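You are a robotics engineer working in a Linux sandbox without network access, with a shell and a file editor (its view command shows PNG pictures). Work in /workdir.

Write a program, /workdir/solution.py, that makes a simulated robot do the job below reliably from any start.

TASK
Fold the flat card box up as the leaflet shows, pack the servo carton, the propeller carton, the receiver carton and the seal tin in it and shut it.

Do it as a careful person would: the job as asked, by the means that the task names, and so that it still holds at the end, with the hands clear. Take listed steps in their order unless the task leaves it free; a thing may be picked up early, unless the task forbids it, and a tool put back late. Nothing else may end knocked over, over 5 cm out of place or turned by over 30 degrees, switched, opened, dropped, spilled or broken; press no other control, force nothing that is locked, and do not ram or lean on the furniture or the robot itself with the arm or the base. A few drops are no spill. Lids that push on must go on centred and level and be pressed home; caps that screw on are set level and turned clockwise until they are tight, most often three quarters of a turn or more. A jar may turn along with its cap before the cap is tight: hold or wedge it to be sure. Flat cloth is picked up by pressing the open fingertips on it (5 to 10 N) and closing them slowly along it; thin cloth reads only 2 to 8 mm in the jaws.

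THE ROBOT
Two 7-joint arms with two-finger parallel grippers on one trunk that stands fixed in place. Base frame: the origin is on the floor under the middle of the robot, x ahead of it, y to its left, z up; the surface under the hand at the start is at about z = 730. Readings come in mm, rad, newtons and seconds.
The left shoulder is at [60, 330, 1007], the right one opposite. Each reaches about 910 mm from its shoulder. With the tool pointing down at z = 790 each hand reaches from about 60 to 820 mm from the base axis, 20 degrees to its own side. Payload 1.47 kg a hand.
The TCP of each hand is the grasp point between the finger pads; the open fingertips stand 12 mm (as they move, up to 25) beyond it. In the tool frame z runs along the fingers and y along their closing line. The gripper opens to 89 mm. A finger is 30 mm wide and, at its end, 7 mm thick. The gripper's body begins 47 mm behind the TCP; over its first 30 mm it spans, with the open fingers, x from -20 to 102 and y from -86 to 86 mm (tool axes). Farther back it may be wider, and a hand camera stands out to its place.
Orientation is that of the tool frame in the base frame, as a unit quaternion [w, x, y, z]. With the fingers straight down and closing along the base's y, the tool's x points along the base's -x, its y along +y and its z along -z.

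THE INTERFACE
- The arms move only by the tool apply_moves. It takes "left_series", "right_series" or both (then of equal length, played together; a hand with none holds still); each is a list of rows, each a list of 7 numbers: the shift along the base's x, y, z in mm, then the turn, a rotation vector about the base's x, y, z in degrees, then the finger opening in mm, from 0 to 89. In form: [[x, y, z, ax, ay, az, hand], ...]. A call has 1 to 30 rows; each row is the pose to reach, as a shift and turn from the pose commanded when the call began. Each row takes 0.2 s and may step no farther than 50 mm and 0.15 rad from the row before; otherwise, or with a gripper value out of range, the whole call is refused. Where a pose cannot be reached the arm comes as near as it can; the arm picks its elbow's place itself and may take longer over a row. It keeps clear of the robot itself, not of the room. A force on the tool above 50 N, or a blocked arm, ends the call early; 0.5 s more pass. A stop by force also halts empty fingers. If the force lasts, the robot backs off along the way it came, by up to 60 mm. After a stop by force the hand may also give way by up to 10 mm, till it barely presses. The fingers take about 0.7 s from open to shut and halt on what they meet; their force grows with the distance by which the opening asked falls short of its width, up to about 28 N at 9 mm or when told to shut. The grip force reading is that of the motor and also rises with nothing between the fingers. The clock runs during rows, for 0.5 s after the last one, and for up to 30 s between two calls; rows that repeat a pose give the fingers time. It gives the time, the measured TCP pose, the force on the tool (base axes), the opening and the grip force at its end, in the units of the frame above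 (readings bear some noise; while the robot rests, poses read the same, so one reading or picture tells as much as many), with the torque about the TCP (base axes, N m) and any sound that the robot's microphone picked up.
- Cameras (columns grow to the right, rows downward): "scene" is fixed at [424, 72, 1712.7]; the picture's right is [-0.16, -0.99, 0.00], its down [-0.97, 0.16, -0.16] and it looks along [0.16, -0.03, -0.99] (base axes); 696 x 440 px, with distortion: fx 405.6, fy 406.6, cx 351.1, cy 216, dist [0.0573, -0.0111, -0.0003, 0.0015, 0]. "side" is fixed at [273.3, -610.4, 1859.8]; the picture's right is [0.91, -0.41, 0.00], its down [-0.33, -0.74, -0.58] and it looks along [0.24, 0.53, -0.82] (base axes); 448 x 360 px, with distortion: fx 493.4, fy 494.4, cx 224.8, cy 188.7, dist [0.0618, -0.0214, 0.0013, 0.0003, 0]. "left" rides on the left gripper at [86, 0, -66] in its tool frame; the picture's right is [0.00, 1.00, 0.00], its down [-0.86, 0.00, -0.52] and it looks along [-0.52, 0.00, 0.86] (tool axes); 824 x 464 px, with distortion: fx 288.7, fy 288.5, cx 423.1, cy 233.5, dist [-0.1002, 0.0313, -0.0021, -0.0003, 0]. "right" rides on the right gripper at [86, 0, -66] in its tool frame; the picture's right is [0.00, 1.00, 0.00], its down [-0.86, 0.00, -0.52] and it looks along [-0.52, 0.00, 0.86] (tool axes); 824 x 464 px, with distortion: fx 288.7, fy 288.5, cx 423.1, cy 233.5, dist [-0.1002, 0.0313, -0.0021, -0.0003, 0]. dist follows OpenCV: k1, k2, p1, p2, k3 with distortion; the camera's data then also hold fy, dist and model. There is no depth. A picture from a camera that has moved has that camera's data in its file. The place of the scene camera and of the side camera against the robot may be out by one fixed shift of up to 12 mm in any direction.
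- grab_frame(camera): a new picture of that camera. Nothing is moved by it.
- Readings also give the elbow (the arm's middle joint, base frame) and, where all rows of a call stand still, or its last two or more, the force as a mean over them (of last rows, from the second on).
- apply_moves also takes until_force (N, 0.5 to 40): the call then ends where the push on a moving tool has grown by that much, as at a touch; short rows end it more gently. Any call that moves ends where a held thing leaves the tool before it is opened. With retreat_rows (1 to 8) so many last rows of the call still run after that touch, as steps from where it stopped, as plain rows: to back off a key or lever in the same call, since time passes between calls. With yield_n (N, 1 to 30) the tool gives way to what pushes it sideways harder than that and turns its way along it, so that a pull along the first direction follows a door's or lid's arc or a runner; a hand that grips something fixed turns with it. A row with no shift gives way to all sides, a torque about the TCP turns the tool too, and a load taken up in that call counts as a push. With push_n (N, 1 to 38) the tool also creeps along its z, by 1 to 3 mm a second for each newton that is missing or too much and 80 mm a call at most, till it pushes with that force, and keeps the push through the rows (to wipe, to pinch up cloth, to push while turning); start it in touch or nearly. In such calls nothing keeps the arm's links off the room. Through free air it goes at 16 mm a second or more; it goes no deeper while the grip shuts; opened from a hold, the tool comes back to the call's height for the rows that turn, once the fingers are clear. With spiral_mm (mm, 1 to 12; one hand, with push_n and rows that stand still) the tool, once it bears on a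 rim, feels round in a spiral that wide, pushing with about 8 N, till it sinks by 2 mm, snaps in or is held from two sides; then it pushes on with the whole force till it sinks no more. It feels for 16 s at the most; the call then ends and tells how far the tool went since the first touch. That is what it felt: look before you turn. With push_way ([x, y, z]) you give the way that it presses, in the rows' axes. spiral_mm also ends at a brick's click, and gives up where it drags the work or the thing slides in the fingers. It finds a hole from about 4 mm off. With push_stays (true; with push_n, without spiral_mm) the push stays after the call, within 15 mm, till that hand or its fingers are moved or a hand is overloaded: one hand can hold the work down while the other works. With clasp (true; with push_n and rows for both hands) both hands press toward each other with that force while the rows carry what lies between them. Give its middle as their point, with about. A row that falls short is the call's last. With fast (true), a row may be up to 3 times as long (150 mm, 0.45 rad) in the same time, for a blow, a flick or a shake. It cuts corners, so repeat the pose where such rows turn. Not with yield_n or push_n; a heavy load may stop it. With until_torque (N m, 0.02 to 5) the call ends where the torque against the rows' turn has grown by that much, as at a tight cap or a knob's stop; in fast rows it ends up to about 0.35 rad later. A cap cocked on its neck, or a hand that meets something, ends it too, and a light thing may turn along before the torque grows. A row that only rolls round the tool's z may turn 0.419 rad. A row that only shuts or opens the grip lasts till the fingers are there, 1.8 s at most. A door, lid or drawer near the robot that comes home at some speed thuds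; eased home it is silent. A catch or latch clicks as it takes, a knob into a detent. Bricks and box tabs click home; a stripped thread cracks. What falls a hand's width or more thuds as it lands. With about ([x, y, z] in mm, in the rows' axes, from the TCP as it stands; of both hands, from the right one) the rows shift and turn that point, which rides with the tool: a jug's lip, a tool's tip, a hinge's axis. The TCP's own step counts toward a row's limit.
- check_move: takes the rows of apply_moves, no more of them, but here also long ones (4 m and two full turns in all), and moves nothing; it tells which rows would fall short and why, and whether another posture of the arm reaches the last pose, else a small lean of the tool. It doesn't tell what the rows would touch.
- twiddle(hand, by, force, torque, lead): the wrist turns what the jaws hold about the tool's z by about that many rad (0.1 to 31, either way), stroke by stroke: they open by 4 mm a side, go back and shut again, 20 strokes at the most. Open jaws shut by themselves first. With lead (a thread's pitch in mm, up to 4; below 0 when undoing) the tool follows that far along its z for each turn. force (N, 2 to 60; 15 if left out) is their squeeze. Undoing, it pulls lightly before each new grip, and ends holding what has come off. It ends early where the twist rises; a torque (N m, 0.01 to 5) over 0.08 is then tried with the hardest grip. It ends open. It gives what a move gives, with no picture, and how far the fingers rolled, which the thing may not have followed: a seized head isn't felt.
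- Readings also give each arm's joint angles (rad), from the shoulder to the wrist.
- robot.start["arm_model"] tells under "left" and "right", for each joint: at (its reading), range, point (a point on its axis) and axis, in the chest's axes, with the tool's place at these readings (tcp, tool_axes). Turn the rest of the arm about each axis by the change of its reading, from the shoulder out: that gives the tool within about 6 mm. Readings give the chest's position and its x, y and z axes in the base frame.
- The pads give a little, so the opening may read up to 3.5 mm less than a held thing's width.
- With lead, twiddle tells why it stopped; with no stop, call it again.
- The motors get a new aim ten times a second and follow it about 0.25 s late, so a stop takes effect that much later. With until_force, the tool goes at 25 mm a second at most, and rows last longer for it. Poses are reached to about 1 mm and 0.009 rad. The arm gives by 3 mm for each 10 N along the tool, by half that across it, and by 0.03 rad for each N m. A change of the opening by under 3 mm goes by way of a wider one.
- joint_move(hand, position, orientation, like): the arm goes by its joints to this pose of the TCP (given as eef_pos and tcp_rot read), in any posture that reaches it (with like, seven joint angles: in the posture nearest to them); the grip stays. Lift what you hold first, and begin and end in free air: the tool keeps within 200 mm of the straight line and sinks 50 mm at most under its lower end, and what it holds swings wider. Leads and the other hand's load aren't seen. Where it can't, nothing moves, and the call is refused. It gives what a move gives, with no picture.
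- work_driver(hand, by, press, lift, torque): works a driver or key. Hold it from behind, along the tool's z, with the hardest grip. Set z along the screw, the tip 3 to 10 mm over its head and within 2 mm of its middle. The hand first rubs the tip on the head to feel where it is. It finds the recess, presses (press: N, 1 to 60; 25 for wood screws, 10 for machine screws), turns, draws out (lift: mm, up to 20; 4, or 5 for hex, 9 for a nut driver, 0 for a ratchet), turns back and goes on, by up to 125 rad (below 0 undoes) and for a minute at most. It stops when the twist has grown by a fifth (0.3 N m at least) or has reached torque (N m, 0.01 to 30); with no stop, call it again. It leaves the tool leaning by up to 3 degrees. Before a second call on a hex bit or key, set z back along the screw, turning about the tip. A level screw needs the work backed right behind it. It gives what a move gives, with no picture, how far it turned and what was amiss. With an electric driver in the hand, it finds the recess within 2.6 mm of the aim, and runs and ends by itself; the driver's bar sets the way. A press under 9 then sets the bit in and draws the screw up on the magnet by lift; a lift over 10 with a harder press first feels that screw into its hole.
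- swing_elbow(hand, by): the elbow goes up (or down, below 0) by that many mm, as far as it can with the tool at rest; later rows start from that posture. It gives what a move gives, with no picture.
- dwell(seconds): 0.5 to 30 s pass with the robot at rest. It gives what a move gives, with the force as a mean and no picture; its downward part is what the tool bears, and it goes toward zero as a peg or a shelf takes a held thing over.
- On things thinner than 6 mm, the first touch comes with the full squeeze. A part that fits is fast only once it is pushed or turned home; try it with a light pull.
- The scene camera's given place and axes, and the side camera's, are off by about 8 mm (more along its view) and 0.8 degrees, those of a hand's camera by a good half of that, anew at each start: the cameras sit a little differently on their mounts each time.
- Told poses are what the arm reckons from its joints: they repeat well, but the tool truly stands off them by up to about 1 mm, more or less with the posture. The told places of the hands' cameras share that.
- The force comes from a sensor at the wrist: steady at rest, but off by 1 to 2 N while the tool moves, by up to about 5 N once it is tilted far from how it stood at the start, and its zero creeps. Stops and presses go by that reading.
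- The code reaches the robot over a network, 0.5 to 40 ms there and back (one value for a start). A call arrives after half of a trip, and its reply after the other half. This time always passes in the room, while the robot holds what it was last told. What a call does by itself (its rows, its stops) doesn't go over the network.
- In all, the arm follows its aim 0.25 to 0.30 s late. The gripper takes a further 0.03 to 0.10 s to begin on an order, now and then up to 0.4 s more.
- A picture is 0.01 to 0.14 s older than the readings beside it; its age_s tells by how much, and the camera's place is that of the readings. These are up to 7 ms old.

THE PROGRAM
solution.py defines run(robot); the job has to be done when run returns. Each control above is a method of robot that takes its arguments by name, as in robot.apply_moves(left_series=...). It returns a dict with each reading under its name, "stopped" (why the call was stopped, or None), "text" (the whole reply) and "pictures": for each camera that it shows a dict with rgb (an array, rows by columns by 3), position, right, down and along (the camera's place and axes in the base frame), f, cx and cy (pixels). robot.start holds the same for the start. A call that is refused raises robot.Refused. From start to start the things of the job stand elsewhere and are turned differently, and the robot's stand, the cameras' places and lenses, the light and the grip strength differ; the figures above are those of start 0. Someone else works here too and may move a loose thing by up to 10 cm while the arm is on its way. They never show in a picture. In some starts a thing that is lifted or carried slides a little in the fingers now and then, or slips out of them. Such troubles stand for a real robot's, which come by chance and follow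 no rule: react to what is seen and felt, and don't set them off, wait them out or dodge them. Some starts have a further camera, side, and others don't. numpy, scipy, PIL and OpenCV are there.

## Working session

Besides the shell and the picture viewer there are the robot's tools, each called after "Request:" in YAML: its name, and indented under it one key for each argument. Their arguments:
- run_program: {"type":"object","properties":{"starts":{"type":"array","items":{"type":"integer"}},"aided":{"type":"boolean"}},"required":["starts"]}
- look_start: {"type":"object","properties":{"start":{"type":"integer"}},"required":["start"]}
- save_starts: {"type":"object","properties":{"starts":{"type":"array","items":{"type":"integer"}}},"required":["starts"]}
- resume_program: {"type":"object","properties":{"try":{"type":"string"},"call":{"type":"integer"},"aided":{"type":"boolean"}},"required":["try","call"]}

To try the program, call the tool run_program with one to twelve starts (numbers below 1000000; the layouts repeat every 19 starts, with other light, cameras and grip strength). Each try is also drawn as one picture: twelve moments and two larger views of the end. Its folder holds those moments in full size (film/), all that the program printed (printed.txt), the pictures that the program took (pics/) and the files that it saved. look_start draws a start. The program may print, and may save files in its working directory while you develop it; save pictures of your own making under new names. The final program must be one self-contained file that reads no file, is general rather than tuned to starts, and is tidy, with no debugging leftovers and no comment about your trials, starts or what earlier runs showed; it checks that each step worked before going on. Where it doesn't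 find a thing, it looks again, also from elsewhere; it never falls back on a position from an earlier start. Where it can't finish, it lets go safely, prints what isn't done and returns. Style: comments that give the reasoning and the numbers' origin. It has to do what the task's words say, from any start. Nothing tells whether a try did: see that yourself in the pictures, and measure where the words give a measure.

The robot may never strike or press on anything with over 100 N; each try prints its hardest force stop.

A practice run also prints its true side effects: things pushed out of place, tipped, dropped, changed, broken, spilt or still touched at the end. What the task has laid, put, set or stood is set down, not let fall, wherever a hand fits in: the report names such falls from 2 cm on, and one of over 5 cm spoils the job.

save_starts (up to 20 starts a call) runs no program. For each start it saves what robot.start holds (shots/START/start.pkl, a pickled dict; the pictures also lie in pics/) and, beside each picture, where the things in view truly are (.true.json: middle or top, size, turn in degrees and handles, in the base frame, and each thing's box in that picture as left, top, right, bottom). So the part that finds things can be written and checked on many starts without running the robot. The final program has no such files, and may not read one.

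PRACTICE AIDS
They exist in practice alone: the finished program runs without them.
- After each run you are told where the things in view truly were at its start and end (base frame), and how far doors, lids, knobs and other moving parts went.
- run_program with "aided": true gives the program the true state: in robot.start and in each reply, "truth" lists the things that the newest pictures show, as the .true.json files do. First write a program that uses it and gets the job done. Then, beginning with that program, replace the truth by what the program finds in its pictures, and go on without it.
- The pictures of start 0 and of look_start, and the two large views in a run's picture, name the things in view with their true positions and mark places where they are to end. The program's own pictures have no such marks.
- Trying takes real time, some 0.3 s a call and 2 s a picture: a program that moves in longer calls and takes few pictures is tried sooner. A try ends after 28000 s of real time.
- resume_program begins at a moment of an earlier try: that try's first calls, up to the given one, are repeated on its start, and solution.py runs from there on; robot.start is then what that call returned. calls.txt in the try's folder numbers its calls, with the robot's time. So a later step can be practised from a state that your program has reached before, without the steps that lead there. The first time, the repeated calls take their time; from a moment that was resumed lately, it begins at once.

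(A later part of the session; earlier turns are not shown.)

```bash
cd /workdir && ls && wc -l src/* && cat build.py && cat src/p1_geom.py
```

```text
build.py
lay.py
lg.py
lg.sh
mont.py
off.py
old
pics
runs
shots
solution.py
src
start0
vis0.py
   91 src/dev.py
  167 src/p1_geom.py
  258 src/p2_see.py
  188 src/p3_arm.py
  690 src/p4_job.py
 1394 total
import sys,base64,pickle
# build.py final | dev [last] [state.pkl]
src=''.join(open('/workdir/src/'+f).read() for f in ('p1_geom.py','p2_see.py','p3_arm.py','p4_job.py'))
if sys.argv[1]=='dev':
    last=int(sys.argv[2]) if len(sys.argv)>2 else 99
    res=''
    if len(sys.argv)>3:
        b=open(sys.argv[3],'rb').read(); res=base64.b64encode(b).decode(); print('resume at call',pickle.loads(b)['n'])
    src+=open('/workdir/src/dev.py').read()+'\nLAST=%d\nRESUME=%r\n'%(last,res)
compile(src,'solution.py','exec'); open('/workdir/solution.py','w').write(src)
"""Fold the flat card box, pack three cartons and a tin in it and shut it.

The leaflet's order is kept: sides up, ears in, front wall up, inner wall rolled
over till its tabs click, back wall up, lid wings and flap in, (pack), lid shut.

Card springs back, so a crease is bent well past its angle and held there. The box
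weighs next to nothing, so one hand pins it to the table while the other folds.
A model of the hinged panels is fitted to the box's outline in the two hand cameras
before and after every step: that gives its place, and tells whether the step worked.

Units are mm, degrees and newtons. The box frame has its origin on the table under
the middle of the box's floor, x toward the lid, y to the left and z up.
"""
import re
from collections import namedtuple

import cv2
import numpy as np
from scipy.spatial.transform import Rotation

TABLE = 730.0
LEFT, RIGHT = 'left', 'right'
OTHER = {LEFT: RIGHT, RIGHT: LEFT}
SIGN = {LEFT: 1, RIGHT: -1}
UP = np.array([0.0, 0.0, 1.0])


class Failed(Exception):
    """A step cannot be done; the text says which."""


def vec(*values):
    return np.array(values, float)


def cos_sin(degrees):
    return np.cos(np.radians(degrees)), np.sin(np.radians(degrees))


def heading(degrees):
    return vec(*cos_sin(degrees), 0)


def turn(axis, degrees):
    return cv2.Rodrigues(np.radians(degrees) * np.asarray(axis, float))[0]


def wrap(angle, period=360):
    return (angle + period / 2) % period - period / 2


def steps(first, last, size):
    """Even steps of at most this size from first to last, both included."""
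    return np.linspace(first, last, int(np.ceil(abs(last - first) / size - 1e-9)) + 1)


# ---------------------------------------------------------------- the things

def rectangle(x0, x1, y0, y1):
    return [(x0, y0), (x1, y0), (x1, y1), (x0, y1)]


# The blank's sizes are measured in close-up pictures of it. The card is 3 mm thick
# and bends about its middle. A panel has a parent, a point of its hinge, the heading
# in which it runs from the hinge, and convex outlines, all as it lies flat.
Panel = namedtuple('Panel', 'parent hinge heading outlines')
HALF_CARD = 1.5
HALF_LENGTH, HALF_WIDTH = 76.5, 84.0
WALL, WALL_TOP, INNER_WALL, TAB = 48.3, 6.7, 44.6, 3.0
LID_LENGTH = 142.8
PANELS = {
    # The tray is the floor with what hangs on it; it can tip about the back crease.
    'tray': Panel(None, (76.5, 0), 180, [rectangle(-76.5, 76.5, -84, 84)]),
    'front wall': Panel('tray', (-76.5, 0), 180, [rectangle(-124.7, -76.5, -85.8, 85.8)]),
    'wall top': Panel('front wall', (-124.7, 0), 180, [rectangle(-131.4, -124.7, -81.5, 81.5)]),
    'inner wall': Panel('wall top', (-131.4, 0), 180, [
        rectangle(-176, -131.4, -78.5, 78.5),
        rectangle(-179, -170, 29, 63.5), rectangle(-179, -170, -63.5, -29)]),
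    'back wall': Panel(None, (76.5, 0), 0, [rectangle(76.5, 124.9, -85, 85)]),
    'lid': Panel('back wall', (124.9, 0), 0, [rectangle(124.9, 267.7, -81, 81)]),
    'flap': Panel('lid', (267.7, 0), 0, [[(267.7, -75.5), (307.5, -64), (307.5, 64), (267.7, 75.5)]]),
}
for _side, _s in SIGN.items():
    PANELS[_side + ' side'] = Panel('tray', (0, 84 * _s), 90 * _s, [rectangle(-73.3, 73.3, 84 * _s, 132.4 * _s)])
    for _name, _parent, _hinge, _heading, _outline in (
            ('front ear', _side + ' side', (-73.3, 0), 180,
             [(-73.3, 87.5), (-131.5, 87.5), (-131.5, 121), (-112, 131), (-73.3, 131)]),
            ('back ear', _side + ' side', (73.3, 0), 0,
             [(73.3, 87.5), (128, 87.5), (128, 121), (109, 131), (73.3, 131)]),
            ('wing', 'lid', (0, 79.5 * _s), 90 * _s,
             [(131, 79.5), (131, 85), (146, 101), (172, 119), (246, 119), (261, 81)])):
        PANELS[f'{_side} {_name}'] = Panel(_parent, _hinge, _heading, [[(x, y * _s) for x, y in _outline]])


def prism(outline, low, high):
    return np.array([(x, y, z) for z in (low, high) for x, y in outline], float)


# The cut edge of the card is nearly black, so only its upper half shows as card.
PRISMS = {name: [prism(o, HALF_CARD, 2 * HALF_CARD) for o in panel.outlines] for name, panel in PANELS.items()}


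class Placed:
    """Something that stands on the table at place = (x, y, yaw)."""
    place = None

    @property
    def axes(self):
        return turn(UP, self.place[2])

    def to_base(self, points):
        return np.asarray(points, float) @ self.axes.T + vec(self.place[0], self.place[1], TABLE)

    def to_own(self, points):
        return (np.asarray(points, float) - vec(self.place[0], self.place[1], TABLE)) @ self.axes


class Box(Placed):
    def __init__(self, place, angles=None):
        self.place = vec(*place)
        self.angles = dict(angles or dict.fromkeys(PANELS, 0.0))

    def frames(self):
        """For each panel the turn and shift that take it from flat to where it is."""
        frames = {None: (np.eye(3), np.zeros(3))}
        for name, panel in PANELS.items():
            axes, shift = frames[panel.parent]
            hinge = vec(*panel.hinge, HALF_CARD)
            fold = turn(heading(panel.heading - 90), self.angles[name])
            frames[name] = axes @ fold, shift + axes @ (hinge - fold @ hinge)
        return frames

    def pieces(self):
        frames = self.frames()
        return [self.to_base(p @ frames[name][0].T + frames[name][1]) for name in PANELS for p in PRISMS[name]]


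# A colour is (log R/G, log B/G) with the table taken for white, as read from the
# pictures; that holds under any light and colour cast.
CARD_COLOUR = (0.16, -0.235)

# Sizes are measured like the blank's. The slots leave room for a finger on both sides
# of each thing, whose length lies along the box. Of the tin only the lid is green.
Kind = namedtuple('Kind', 'length width height coloured_from colour slot')
KINDS = {
    'servo carton': Kind(54, 40, 20, 0, (-0.40, 0.50), (-28, 32)),
    'receiver carton': Kind(52, 34, 18, 0, (0.90, -0.04), (-28, -32)),
    'propeller carton': Kind(48, 48, 19, 0, (0.19, -1.10), (31, 35)),
    'seal tin': Kind(45, 45, 19, 14, (-0.65, -0.35), (31, -35)),
}


class Item(Placed):
    def __init__(self, name, place, level=0.0):
        self.name, self.kind, self.place, self.level = name, KINDS[name], vec(*place), level
        self.round = name == 'seal tin'

    def outline(self):
        a, b = self.kind.length / 2, self.kind.width / 2
        if self.round:
            return [tuple(a * heading(t)[:2]) for t in range(0, 360, 20)]
        return rectangle(-a, a, -b, b)

    def pieces(self):
        return [self.to_base(prism(self.outline(), self.level + self.kind.coloured_from, self.level + self.kind.height))]
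```

```bash
cd /workdir && cat src/p3_arm.py && cat src/dev.py
```

```text
# ---------------------------------------------------------------- the arms

Pose = namedtuple('Pose', 'position axes opening')
SHOULDER = {LEFT: vec(60, 330), RIGHT: vec(60, -330)}
OPEN = 89
# The pads are 30 mm wide and 6.5 mm thick, with a round end. From 8 mm above the end
# a bar 16 mm wide backs each pad, which makes a finger 12.5 mm thick.
PAD_HALF, PAD, PAD_END, BAR_HALF, FINGER = 15.0, 6.5, 3.25, 8.0, 12.5
# The wrist can be 695 mm from the shoulder, seen from above, with the fingers on the table.
REACH, HAND_LENGTH = 695.0, 230.0


def tip_length(opening):
    """How far the fingertips stand beyond the TCP: they swing on links 54.7 mm long."""
    return np.sqrt(54.7 ** 2 - (opening / 2 - 9.5) ** 2) - 29.5


def finger_reach(cosine, sine):
    """How far the shut fingers stand out in the direction (cosine, sine) of tool x and y."""
    return max(PAD_HALF * abs(cosine) + PAD * abs(sine), BAR_HALF * abs(cosine) + FINGER * abs(sine))


def hand_axes(camera, lean=0.0, toward=None):
    """Fingers down, the hand's camera on the side with this heading, and the wrist
    leaning toward another heading, or else toward the camera."""
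    toward = camera if toward is None else toward
    return turn(heading(toward + 90), lean) @ turn(UP, camera) @ np.diag([1.0, -1.0, -1.0])


def tip_pose(point, axes, opening=0.0, touch=(0, 0, 0)):
    """The pose that puts a spot of the fingers (tool x, tool y, height over the tips) on the point."""
    return Pose(point - axes @ vec(touch[0], touch[1], tip_length(opening) - touch[2]), axes, opening)


def shifted(pose, shift):
    return pose._replace(position=pose.position + shift)


def bearing(hand, position):
    return np.degrees(np.arctan2(*(position[:2] - SHOULDER[hand])[::-1]))


def rotation_vector(axes, start):
    return Rotation.from_matrix(axes @ start.T).as_rotvec(degrees=True)


def hand_clearance(pose, points):
    """The least distance from the points to the fingers, their links, the body and the camera."""
    half, tip = pose.opening / 2, tip_length(pose.opening)
    blocks = [((-PAD_HALF, half, tip - 46), (PAD_HALF, half + PAD, tip)),
              ((-BAR_HALF, half, tip - 46), (BAR_HALF, half + FINGER, tip - 8)),
              ((-20, 0, -47), (20, half + 40, tip - 40)),
              ((-40, 0, -80), (40, 60 + half * 0.65, -47)),
              ((-57, 0, -230), (50, 50, -80)),
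              ((20, 0, -100), (112, 20, -62))]
    local = (points - pose.position) @ pose.axes
    local[:, 1] = np.abs(local[:, 1])
    return min(np.linalg.norm(np.maximum(np.maximum(vec(*low) - local, local - vec(*high)), 0), axis=1).min()
               for low, high in blocks)


class Arms:
    """Moves the hands to poses of the base frame, by keeping track of what is commanded."""

    def __init__(self, robot):
        self.robot, self.reading, self.heard = robot, robot.start, ''
        self.aim = {hand: self.measured(hand) for hand in SIGN}

    def measured(self, hand):
        w, x, y, z = self.reading[hand + '_tcp_rot']
        return Pose(vec(*self.reading[hand + '_eef_pos']), Rotation.from_quat([x, y, z, w]).as_matrix(), self.width(hand))

    def width(self, hand):
        return float(self.reading[hand + '_gripper_width'])

    def force(self, hand):
        return vec(*self.reading.get(hand + '_mean force', self.reading[hand + '_contact_force']))

    def sync(self, hand):
        self.aim[hand] = self.measured(hand)._replace(opening=self.aim[hand].opening)

    def take(self, reading):
        self.reading = reading
        self.heard += str(reading.get('heard') or '')

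    def wait(self, seconds):
        self.take(self.robot.dwell(seconds=seconds))

    def split(self, paths, step):
        """Rows of poses along the paths, within the limits of 50 mm and 8.6 degrees a row."""
        rows, last = [], {hand: self.aim[hand] for hand in paths}
        for poses in zip(*paths.values()):
            goal = dict(zip(paths, poses))
            turns = {h: rotation_vector(goal[h].axes, last[h].axes) for h in goal}
            count = max(int(np.ceil(max(np.linalg.norm(goal[h].position - last[h].position) / step,
                                        np.linalg.norm(turns[h]) / 7.5, 1))) for h in goal)
            for share in np.arange(1, count + 1) / count:
                rows.append({h: Pose(last[h].position + share * (goal[h].position - last[h].position),
                                     turn(turns[h], share) @ last[h].axes,
                                     last[h].opening + share * (goal[h].opening - last[h].opening)) for h in goal})
            last = goal
        return rows

    def move(self, paths, step=40, hold=0, carrying=False, **options):
        """Plays a list of poses for each hand in paths, and stays for hold rows at the end.
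        Returns whether a touch (until_force) ended it."""
        rows = self.split({hand: list(path) + [path[-1]] * hold for hand, path in paths.items()}, step)
        while rows:
            # 22 rows cannot add up to half a turn, where a rotation vector would flip.
            batch, start = rows[:22], dict(self.aim)
            self.take(self.robot.apply_moves(**options, **{hand + '_series': [
                [*map(float, row[hand].position - start[hand].position),
                 *map(float, rotation_vector(row[hand].axes, start[hand].axes)),
                 float(np.clip(row[hand].opening, 0, OPEN))] for row in batch] for hand in paths}))
            stopped = self.reading['stopped'] or ''
            short = ' '.join(str(v) for k, v in self.reading.items() if 'out of reach' in k)
            number = re.search(r'row (\d+)', stopped or short)
            done = min(int(number.group(1)), len(batch)) if number else len(batch)
            self.aim.update(batch[done - 1])
            if "row's line" in stopped:
                for hand in paths:
                    self.aim[hand] = self.nearest_on_path(hand, [start[hand]] + [row[hand] for row in batch[:done]])
                return True
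            rows = rows[done:]
            if stopped or short:
                missed = max(np.linalg.norm(self.measured(h).position - self.aim[h].position) for h in paths)
                for hand in paths:
                    self.sync(hand)
                # Card that was only pressed or pushed counts as held, and its parting ends a call too.
                harmless = 'held thing left' in stopped and not carrying
                if (stopped and not harmless) or (not stopped and missed > 20):
                    raise Failed(stopped or 'an arm fell short: ' + short)
                rows = self.split({h: [row[h] for row in rows or batch[-1:] * harmless] for h in paths}, step)
        return False

    def nearest_on_path(self, hand, path):
        """After a touch the commanded pose lies on the rows' line, as far as the tool got."""
        here = self.measured(hand).position
        points = [b._replace(position=a.position + share * (b.position - a.position))
                  for a, b in zip(path, path[1:]) for share in np.linspace(0, 1, 41)]
        return min(points, key=lambda p: np.linalg.norm(p.position - here))

    def go(self, hand, *poses, **options):
        return self.move({hand: poses}, **options)

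    def grip(self, hand, opening):
        self.go(hand, self.aim[hand]._replace(opening=opening), hold=3)

    def travel(self, goals, height=0.0, **options):
        """Through free air: straight up till the tips are this high over the table, across
        and straight down. Then the commanded poses are set to the measured ones, which
        takes out the arm's sag from the moves that follow."""
        def raised(pose):
            return shifted(pose, UP * max(0, TABLE + height + tip_length(pose.opening) - pose.position[2]))

        starts = {hand: raised(self.aim[hand]) for hand in goals}
        if any(starts[h].position[2] > self.aim[h].position[2] + 1 for h in goals):
            self.move({hand: [starts[hand]] for hand in goals}, **options)
        self.move({hand: self.swing(hand, starts[hand], raised(goal)) + [raised(goal), goal]
                   for hand, goal in goals.items()}, hold=1, **options)
        for hand in goals:
            self.sync(hand)

    @staticmethod
    def swing(hand, start, goal):
        """Poses from start to goal that turn the way round in which the camera never
        points at the shoulder: the last joint ends there."""
        ends = []
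        for pose in (start, goal):
            sine = np.cross(pose.axes[:, 2], UP)
            lean = sine * np.degrees(1 / np.sinc(np.arccos(np.clip(-pose.axes[2, 2], -1, 1)) / np.pi))
            x, y, _ = turn(lean, -1) @ pose.axes[:, 0]
            ahead = bearing(hand, pose.position)
            ends.append(vec(*pose.position, *lean, ahead + wrap(np.degrees(np.arctan2(y, x)) - ahead), pose.opening))
        return [Pose(v[:3], turn(v[3:6], 1) @ hand_axes(v[6]), v[7]) for v in np.linspace(*ends, 4)[1:]]

    def elbow_up(self, hand, pose):
        """Goes to the pose with the elbow straight over the arm. In that posture the last
        joint alone turns the hand, and has the most room both ways."""
        ahead = bearing(hand, pose.position)
        roll = wrap(ahead - np.degrees(np.arctan2(pose.axes[1, 0], pose.axes[0, 0])))
        first, last = (-SIGN[hand] * np.radians([ahead, roll])).tolist()   # the left arm is a mirror image
        x, y, z, w = Rotation.from_matrix(pose.axes).as_quat().tolist()
        self.take(self.robot.joint_move(hand=hand, position=pose.position.tolist(), orientation=[w, x, y, z],
                                        like=[first, 0.1, 0, 1.9, 0, 1.1, last]))
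        self.sync(hand)



# ======== development overlay (not part of the final program)
import pickle, base64, time, traceback, sys
np.set_printoptions(precision=1, suppress=True, linewidth=200, legacy="1.25")
SH={'left side':'LS','right side':'RS','front wall':'FW','back wall':'BW','left back ear':'LBE','left front ear':'LFE','right front ear':'RFE','right back ear':'RBE','wall top':'WT','inner wall':'IW','lid':'LID','lid flap':'FL','left lid wing':'LW','right lid wing':'RW','flap':'FL','left wing':'LW','right wing':'RW','tray':'TR'}
class Spy:
    def __init__(s,r,n=0): s._r=r; s.n=n; s.start=r.start; s.Refused=r.Refused; s.truth={}; s.t=0; s.job=None; s.upd(r.start); s.prev=''
    def upd(s,rep):
        T=rep.get('truth')
        if isinstance(T,dict): T=T['things']
        for t in T or []: s.truth[t['name'].replace('flat card box','').strip()]=t
        s.t=rep.get('t',s.t)
    def __getattr__(s,name):
        f=getattr(s._r,name)
        def g(**kw):
            s.n+=1; rep=f(**kw); s.upd(rep)
            fr=sys._getframe(1); names=[]
            while fr:
                if fr.f_code.co_name not in ('move','go','travel','grip','<lambda>','run','g','_look','until','action','wait','view','_w') and 'self' in fr.f_locals: names.append('%s:%d'%(fr.f_code.co_name,fr.f_lineno))
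                fr=fr.f_back
            if name!='grab_frame':
                o='   #%d %.0fs %s'%(s.n,s.t,names[0] if names else name)
                for h in SIGN:
                    if h+'_series' in kw and s.job and s.job.box is not None:
                        w,x,y,z=rep[h+'_tcp_rot']; R=Rotation.from_quat([x,y,z,w]).as_matrix(); wd=rep[h+'_gripper_width']
                        p=s.job.box.to_own(vec(*rep[h+'_eef_pos'])+R[:,2]*tip_length(wd))
                        o+=' %s%s w%.0f F%s'%(h[0].upper(),p,wd,vec(*rep.get(h+'_mean force',rep[h+'_contact_force']))@s.job.box.axes)
                tr=s.tline()
                if tr!=s.prev: o+='  || '+' '.join(x for x in tr.split() if x not in s.prev.split()); s.prev=tr
                if rep.get('heard'): o+=' HEARD '+str(rep['heard'])
                if rep.get('stopped') and "row's line" not in rep['stopped']: o+=' STOP '+rep['stopped'][:110]
                for k,v in rep.items():
                    if 'out of reach' in k: o+=' SHORT %s %s'%(k[:5],str(v)[:150])
                LOG.write(o+'\n'); LOG.flush()
            return rep
        return g
    def tplace(s):
        b=s.truth.get('')
        if not b: return None
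        p=vec(*b['centre'][:2],wrap(b['yaw']+90))
        if b['tilt']>2 and 'back wall' in s.truth: p[:2]=vec(*s.truth['back wall']['pivot'][:2])-76.5*heading(p[2])[:2]
        return p
    def tline(s):
        p=s.tplace()
        if p is None: return ''
        return '(%.0f,%.0f,%.0f) t%s '%(*p,s.truth['']['tilt'])+' '.join('%s=%.0f'%(SH[n],s.truth[n]['now']) for n in SH if n in s.truth and abs(s.truth[n]['now'])>0.5)
LOG=open('log.txt','w')
_print=print
def print(*a):
    _print(*a); _print(*a,file=LOG); LOG.flush()
def note(*a): _print(*a,file=LOG); LOG.flush()
_fit_box=fit_box; QUAL=[0]
def fit_box(*a):
    b,q=_fit_box(*a); QUAL[0]=q; return b,q
def _wrap(name,after):
    f=getattr(Job,name)
    def _w(self,*a,**k):
        try: return f(self,*a,**k)
        finally: after(self,name,a)
    setattr(Job,name,_w)
def _boxline(j,name,a):
    tp=j.robot.tplace()
    note('%s #%d q%.2f %s err %s'%(name,j.robot.n,QUAL[0],j.box.place,None if tp is None else j.box.place-tp),*(['%s=%.0f'%(SH[n],v) for n,v in j.box.angles.items() if v] if name!='check_place' else []),*(['\n      truth',j.robot.tline()] if name!='check_place' and tp is not None else []))
def _items(j,name,a):
    T=j.robot.truth
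    note(name,'#%d'%j.robot.n,*['%s %s%s'%(n[:4],i.place,' e%s'%(i.place[:2]-T[n]['centre'][:2]) if n in T else '') for n,i in j.items.items()])
_wrap('look',_boxline); _wrap('check_place',_boxline); _wrap('find_items',_items); _wrap('pick',_items); _wrap('packed',_items)
_wrap('plan_places',lambda j,n,a:(_boxline(j,n,a),note('edge',j.edge,j.places,j.mounts,j.whites)))
def run(robot):
    t0=time.time()
    state=pickle.loads(base64.b64decode(RESUME)) if RESUME else None
    r=Spy(robot,state['n'] if state else 0)
    if state: r.start=r.dwell(seconds=0.5)
    job=Job(r); r.job=job; first=0
    if state:
        first=state['step']
        for k in ('mounts','whites','free_table','places','busy','edge'): setattr(job,k,state[k])
        job.box=Box(*state['box']); job.items={n:Item(n,*v) for n,v in state['items'].items()}
    for number,(step,text) in list(enumerate(STEPS))[first:LAST]:
        if number:
            st={k:getattr(job,k) for k in ('mounts','whites','free_table','places','busy','edge')}
            st.update(n=r.n,step=number,box=(job.box.place,job.box.angles),items={n:(i.place,i.level) for n,i in job.items.items()})
            pickle.dump(st,open('state%d.pkl'%number,'wb'))
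        note('==== %d %s  call %d  t=%.0f real %.0f'%(number,text,r.n,r.t,time.time()-t0))
        try: step(job)
        except (Failed,robot.Refused) as e:
            print('Stopped in',text,':',e); note(traceback.format_exc())
            for h in SIGN: job.withdraw(h)
            break
    else: print('ALL DONE')
    print('end calls %d t=%.0f real %.0f'%(r.n,r.t,time.time()-t0),r.tline())
```

```bash
cd /workdir && cat src/p2_see.py
```

```text
# ---------------------------------------------------------------- seeing

class Plan:
    """A raster of the table as seen from above; rows run along x, columns along y."""

    def __init__(self, cell, x=(120, 960), y=(-520, 560)):
        self.cell, self.origin = cell, vec(x[0], y[0])
        self.xy = np.stack(np.meshgrid(np.arange(*x, cell), np.arange(*y, cell), indexing='ij'), -1).astype(float)
        self.shape = self.xy.shape[:2]

    def draw(self, outlines):
        """The cells that the convex hulls of these point sets cover."""
        return draw_hulls([((np.asarray(o)[:, :2] - self.origin) / self.cell)[:, ::-1] for o in outlines], self.shape)


COARSE, FINE = Plan(4), Plan(2)


def draw_hulls(point_sets, shape):
    mask = np.zeros(shape, np.uint8)
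    for points in point_sets:
        cv2.fillConvexPoly(mask, cv2.convexHull(np.round(np.clip(points, -9999, 9999) * 8).astype(np.int32)), 1, shift=3)
    return mask


def sample(layer, pixels):
    pixels = pixels.astype(np.float32)
    return cv2.remap(layer, pixels[..., 0], pixels[..., 1], cv2.INTER_LINEAR)


def disc(radius):
    return cv2.getStructuringElement(cv2.MORPH_ELLIPSE, (2 * radius + 1, 2 * radius + 1))


class View:
    """An undistorted picture. mount is the camera's error of place (mm) and of turn
    (degrees) in its own axes; white is the table's colour as this camera sees it."""

    def __init__(self, picture, mount=None, white=None):
        self.focal = vec(picture['f'], picture.get('fy', picture['f']))
        self.centre = vec(picture['cx'], picture['cy'])
        self.position = vec(*picture['position'])
        self.axes = np.column_stack([picture['right'], picture['down'], picture['along']]).astype(float)
        self.mount = np.zeros(6) if mount is None else mount
        lens = np.array([[self.focal[0], 0, self.centre[0]], [0, self.focal[1], self.centre[1]], [0, 0, 1]])
        rgb = cv2.undistort(np.asarray(picture['rgb'], np.float32), lens, vec(*picture.get('dist', [0] * 5)))
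        rgb = cv2.GaussianBlur(rgb, (0, 0), 0.8)
        self.shape = rgb.shape[:2]
        self.white = self.table_colour(rgb) if white is None else white
        self.rgb = rgb / self.white
        logs = np.log(self.rgb + 0.02)
        self.chroma = np.stack([logs[..., 0] - logs[..., 1], logs[..., 2] - logs[..., 1]], -1)
        self.chroma[(rgb.max(-1) > 252) & (rgb.min(-1) > 220)] = 0   # burnt-out table has lost its cast
        # The black fingers hide what is behind them; thin dark lines are edges, not fingers.
        dark = (self.rgb.max(-1) < 0.36) & (np.linalg.norm(self.chroma, axis=-1) < 0.25)
        dark = cv2.dilate(cv2.morphologyEx(dark.astype(np.uint8), cv2.MORPH_OPEN, disc(4)), disc(4))
        self.open = (1 - dark).astype(np.float32)
        self.matches = {}

    def table_colour(self, rgb):
        """The table is the brightest large thing in the working area."""
        area = Plan(8, (250, 800), (-300, 300))
        colours = self.from_above(rgb, area).reshape(-1, 3)
        colours = colours[(colours.min(1) > 20) & (colours.max(1) < 252)]
        if len(colours) < 200:
            return np.full(3, max(np.percentile(rgb, 80), 1), np.float32)
        low, high = np.percentile(colours.min(1), [70, 92])
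        return np.median(colours[(colours.min(1) >= low) & (colours.min(1) <= high)], 0)

    def project(self, points, mount=None):
        mount = self.mount if mount is None else mount
        seen = ((points - self.position) @ self.axes - mount[:3]) @ turn(mount[3:], 1)
        return seen[..., :2] / np.maximum(seen[..., 2:], 1) * self.focal + self.centre

    def from_above(self, layer, plan, height=0.0):
        points = np.concatenate([plan.xy, np.full((*plan.shape, 1), TABLE + height)], -1)
        return sample(layer, np.clip(self.project(points), -9999, 9999))

    def match(self, colour):
        """0 for grey, 1 for this colour, in between where the two blur; 0 for other hues."""
        if colour not in self.matches:
            u, v = vec(*colour) / np.dot(colour, colour)
            along = self.chroma[..., 0] * u + self.chroma[..., 1] * v
            across = np.abs(self.chroma[..., 0] * v - self.chroma[..., 1] * u)
            same_hue = (across < 0.2 + 0.4 * along) & (along < 3)
            self.matches[colour] = (np.clip(along, 0, 1.2) * same_hue).astype(np.float32)
        return self.matches[colour]

    def evidence(self, colour):
        """+1 where the colour is, -1 where it is not, 0 where the view is blocked."""
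        return np.clip(3 * self.match(colour) - 1.5, -1, 1) * self.open


def agreement(views, evidence, thing):
    """How well the thing's drawn shape covers its colour, in pixels."""
    pieces = thing.pieces()
    return sum(cv2.mean(e, m)[0] * cv2.countNonZero(m) for e, m in
               zip(evidence, (draw_hulls([v.project(p) for p in pieces], v.shape) for v in views)))


def find_edges(view, colour, pieces, reach):
    """Walks along the outline of the projected pieces and looks across it, this many
    pixels either way, for the edge of the colour. For each point looked at it gives the
    two corners it lies between, their weights, the normal and the distance to the edge
    (nan if there is none)."""
    corners = np.vstack(pieces)
    ends, weights, normals, first = [], [], [], 0
    for piece in pieces:
        hull = cv2.convexHull(piece.astype(np.float32), returnPoints=False)[:, 0] + first
        first += len(piece)
        for i, j in zip(hull, np.roll(hull, -1)):
            run = corners[j] - corners[i]
            length = np.linalg.norm(run)
            count = min(int(length / 4 + 0.5), 200)
            for share in (np.arange(count) + 0.5) / max(count, 1):
                ends.append((i, j))
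                weights.append((1 - share, share))
                normals.append((run[1] / length, -run[0] / length))
    ends, weights, normals = np.array(ends, int).reshape(-1, 2), vec(*weights).reshape(-1, 2), vec(*normals).reshape(-1, 2)
    if not len(ends):
        return ends, weights, normals, np.zeros(0)
    points = (corners[ends] * weights[..., None]).sum(1)
    across = np.arange(-reach - 4, reach + 5)
    lines = points[:, None] + across[None, :, None] * normals[:, None]
    drawn = sample(draw_hulls(pieces, view.shape).astype(np.float32), lines)
    usable = (drawn[:, (across >= 2) & (across <= 6)].max(1) < 0.5) & (sample(view.open, lines)[:, np.abs(across) <= 4].min(1) > 0.9)
    profile, seen = sample(view.match(colour), lines), sample(view.open, lines)
    windows = np.lib.stride_tricks.sliding_window_view(profile, 9, axis=1)
    drop = windows[..., 1:4].mean(-1) - windows[..., 5:8].mean(-1)
    drop *= np.lib.stride_tricks.sliding_window_view(seen, 9, axis=1).min(-1) > 0.9
    best = np.argmax(drop - 0.01 * np.abs(across[4:-4]), 1)
    rows = np.arange(len(best))
    window = windows[rows, best]
    inside, outside = window[:, :2].mean(1), window[:, -2:].mean(1)
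    fine = np.clip((window[:, 1:-1] - outside[:, None]) / np.maximum(inside - outside, 0.2)[:, None], 0, 1).sum(1) - 3.5
    distance = np.where(drop[rows, best] > 0.4, best - reach + fine, np.nan)
    return ends[usable], weights[usable], normals[usable], distance[usable]


def fit_outline(views, colour, model, guess, spread, reaches):
    """Moves the model's figures from the guess (good to about spread) till its outline
    lies on the colour's edges. model(figures) gives the projected pieces for each view.
    Returns the figures and the share of the outline that then lies on an edge."""
    figures, spread = vec(*guess), vec(*spread)
    for reach in (*reaches, None):
        projected = model(figures)
        edges = [find_edges(view, colour, pieces, reach or 3) for view, pieces in zip(views, projected)]
        distance = np.concatenate([e[3] for e in edges])
        found = np.isfinite(distance)
        if found.sum() < 8:
            return figures, 0.0
        if reach is None:
            return figures, np.mean(np.abs(np.where(found, distance, 9)) < 2)

        def offsets(projected):
            return np.concatenate([((np.vstack(pieces)[ends] * weights[..., None]).sum(1) * normals).sum(1)
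                                   for pieces, (ends, weights, normals, _) in zip(projected, edges)])[found]

        here = offsets(projected)
        slopes = np.column_stack([(offsets(model(figures + 0.05 * unit)) - here) / 0.05 for unit in np.eye(len(figures))])
        change = np.zeros(len(figures))
        for _ in range(4):
            # Neighbouring points err alike, so each counts as if it were good to 2 px only.
            trust = 0.25 / (1 + ((distance[found] - slopes @ change) / max(1, reach / 3)) ** 2)
            change = np.linalg.solve(slopes.T * trust @ slopes + np.diag(spread ** -2),
                                     slopes.T * trust @ distance[found] + (guess - figures) / spread ** 2)
        figures = figures + change


def locate_box(views, box, yaws):
    """Searches the whole table for the box in its present shape."""
    evidence = [view.from_above(view.evidence(CARD_COLOUR), COARSE) for view in views]
    around = Plan(COARSE.cell, (-400, 404), (-400, 404))
    best = -np.inf, None
    for yaw in yaws:
        pieces = Box((*box.place[:2], yaw), box.angles).pieces()
        score = 0
        for view, layer in zip(views, evidence):
            # Raised panels hide the table as a shadow cast from the camera would.
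            eye = view.position
            shadow = [eye + (p - eye) * ((TABLE - eye[2]) / (p[:, 2:] - eye[2])) - vec(*box.place[:2], 0) for p in pieces]
            score = score + cv2.filter2D(layer, -1, around.draw(shadow).astype(np.float32), borderType=cv2.BORDER_CONSTANT)
        cell = np.unravel_index(np.argmax(score), score.shape)
        best = max(best, (score[cell], (*COARSE.xy[cell], yaw)), key=lambda b: b[0])
    return Box(best[1], box.angles)


def fit_box(views, box, reaches):
    """Refines the place, and the angles of the panels that are not flat."""
    names = [name for name in PANELS if box.angles[name]]

    def shaped(figures):
        return Box(figures[:3], {**box.angles, **dict(zip(names, figures[3:]))})

    def model(figures):
        pieces = shaped(figures).pieces()
        return [[view.project(p) for p in pieces] for view in views]

    figures, quality = fit_outline(views, CARD_COLOUR, model, [*box.place, *(box.angles[n] for n in names)],
                                   [20, 20, 8] + [3] * len(names), reaches)
    return shaped(figures), quality


def best_shape(views, box, shapes):
    """The box with that one of the given sets of angles which covers the card best."""
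    evidence = [view.evidence(CARD_COLOUR) for view in views]
    return max((Box(box.place, {**box.angles, **shape}) for shape in shapes), key=lambda b: agreement(views, evidence, b))


def calibrate(views, hands, box):
    """The hand cameras sit some 5 mm and 0.5 degrees off their told places. Pictures of
    the flat blank with the hands turned different ways tell those errors from its place."""
    slots = [slice(3, 9) if hand == LEFT else slice(9, 15) for hand in hands]

    def model(figures):
        pieces = Box(figures[:3]).pieces()
        return [[view.project(p, figures[slot]) for p in pieces] for view, slot in zip(views, slots)]

    figures, quality = fit_outline(views, CARD_COLOUR, model, [*box.place] + [0] * 12,
                                   [20, 20, 8] + 2 * [4, 4, 4, 0.6, 0.6, 0.6], (16, 12, 8, 5, 3, 3))
    return Box(figures[:3]), {LEFT: figures[3:9], RIGHT: figures[9:15]}, quality


def fit_item(view, item, reaches=(12, 8, 5, 3, 3)):
    def model(figures):
        return [[view.project(p) for p in Item(item.name, figures, item.level).pieces()]]

    figures, quality = fit_outline([view], item.kind.colour, model, item.place, [20, 20, 20], reaches)
    return Item(item.name, figures, item.level), quality


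def find_item(view, name):
    """Tries every patch of the thing's colour and about its size; None if none fits."""
    kind = KINDS[name]
    layer = view.from_above(view.match(kind.colour), FINE, kind.height) > 0.5
    # Closing fills in the print; opening drops the test leads, which are as coloured.
    layer = cv2.morphologyEx(cv2.morphologyEx(layer.astype(np.uint8), cv2.MORPH_CLOSE, disc(2)), cv2.MORPH_OPEN, disc(3))
    count, _, stats, middles = cv2.connectedComponentsWithStats(layer)
    evidence = [view.evidence(kind.colour)]
    best = 0.7, None
    for area, middle in zip(stats[1:, cv2.CC_STAT_AREA] * FINE.cell ** 2, middles[1:]):
        if not 0.45 < area / (kind.length * kind.width) < 2.5:
            continue
        xy = FINE.origin + middle[::-1] * FINE.cell
        # The patch takes in the sides that face the camera, which draws its middle that way.
        xy = xy + (xy - view.position[:2]) * (kind.height - kind.coloured_from) / 2 / (view.position[2] - TABLE)
        item = max((Item(name, (*xy, yaw)) for yaw in range(-90, 90, 10)), key=lambda i: agreement([view], evidence, i))
        item, quality = fit_item(view, item)
        best = max(best, (quality, item), key=lambda b: b[0])
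    return best[1]


def bare_table(view):
    """Cells that show plain table: grey, and not as dark as the floor (half as bright)."""
    plain = (np.linalg.norm(view.chroma, axis=-1) < 0.12) & (view.rgb.min(-1) > 0.68)
    return view.from_above(plain.astype(np.float32), COARSE) > 0.5
```

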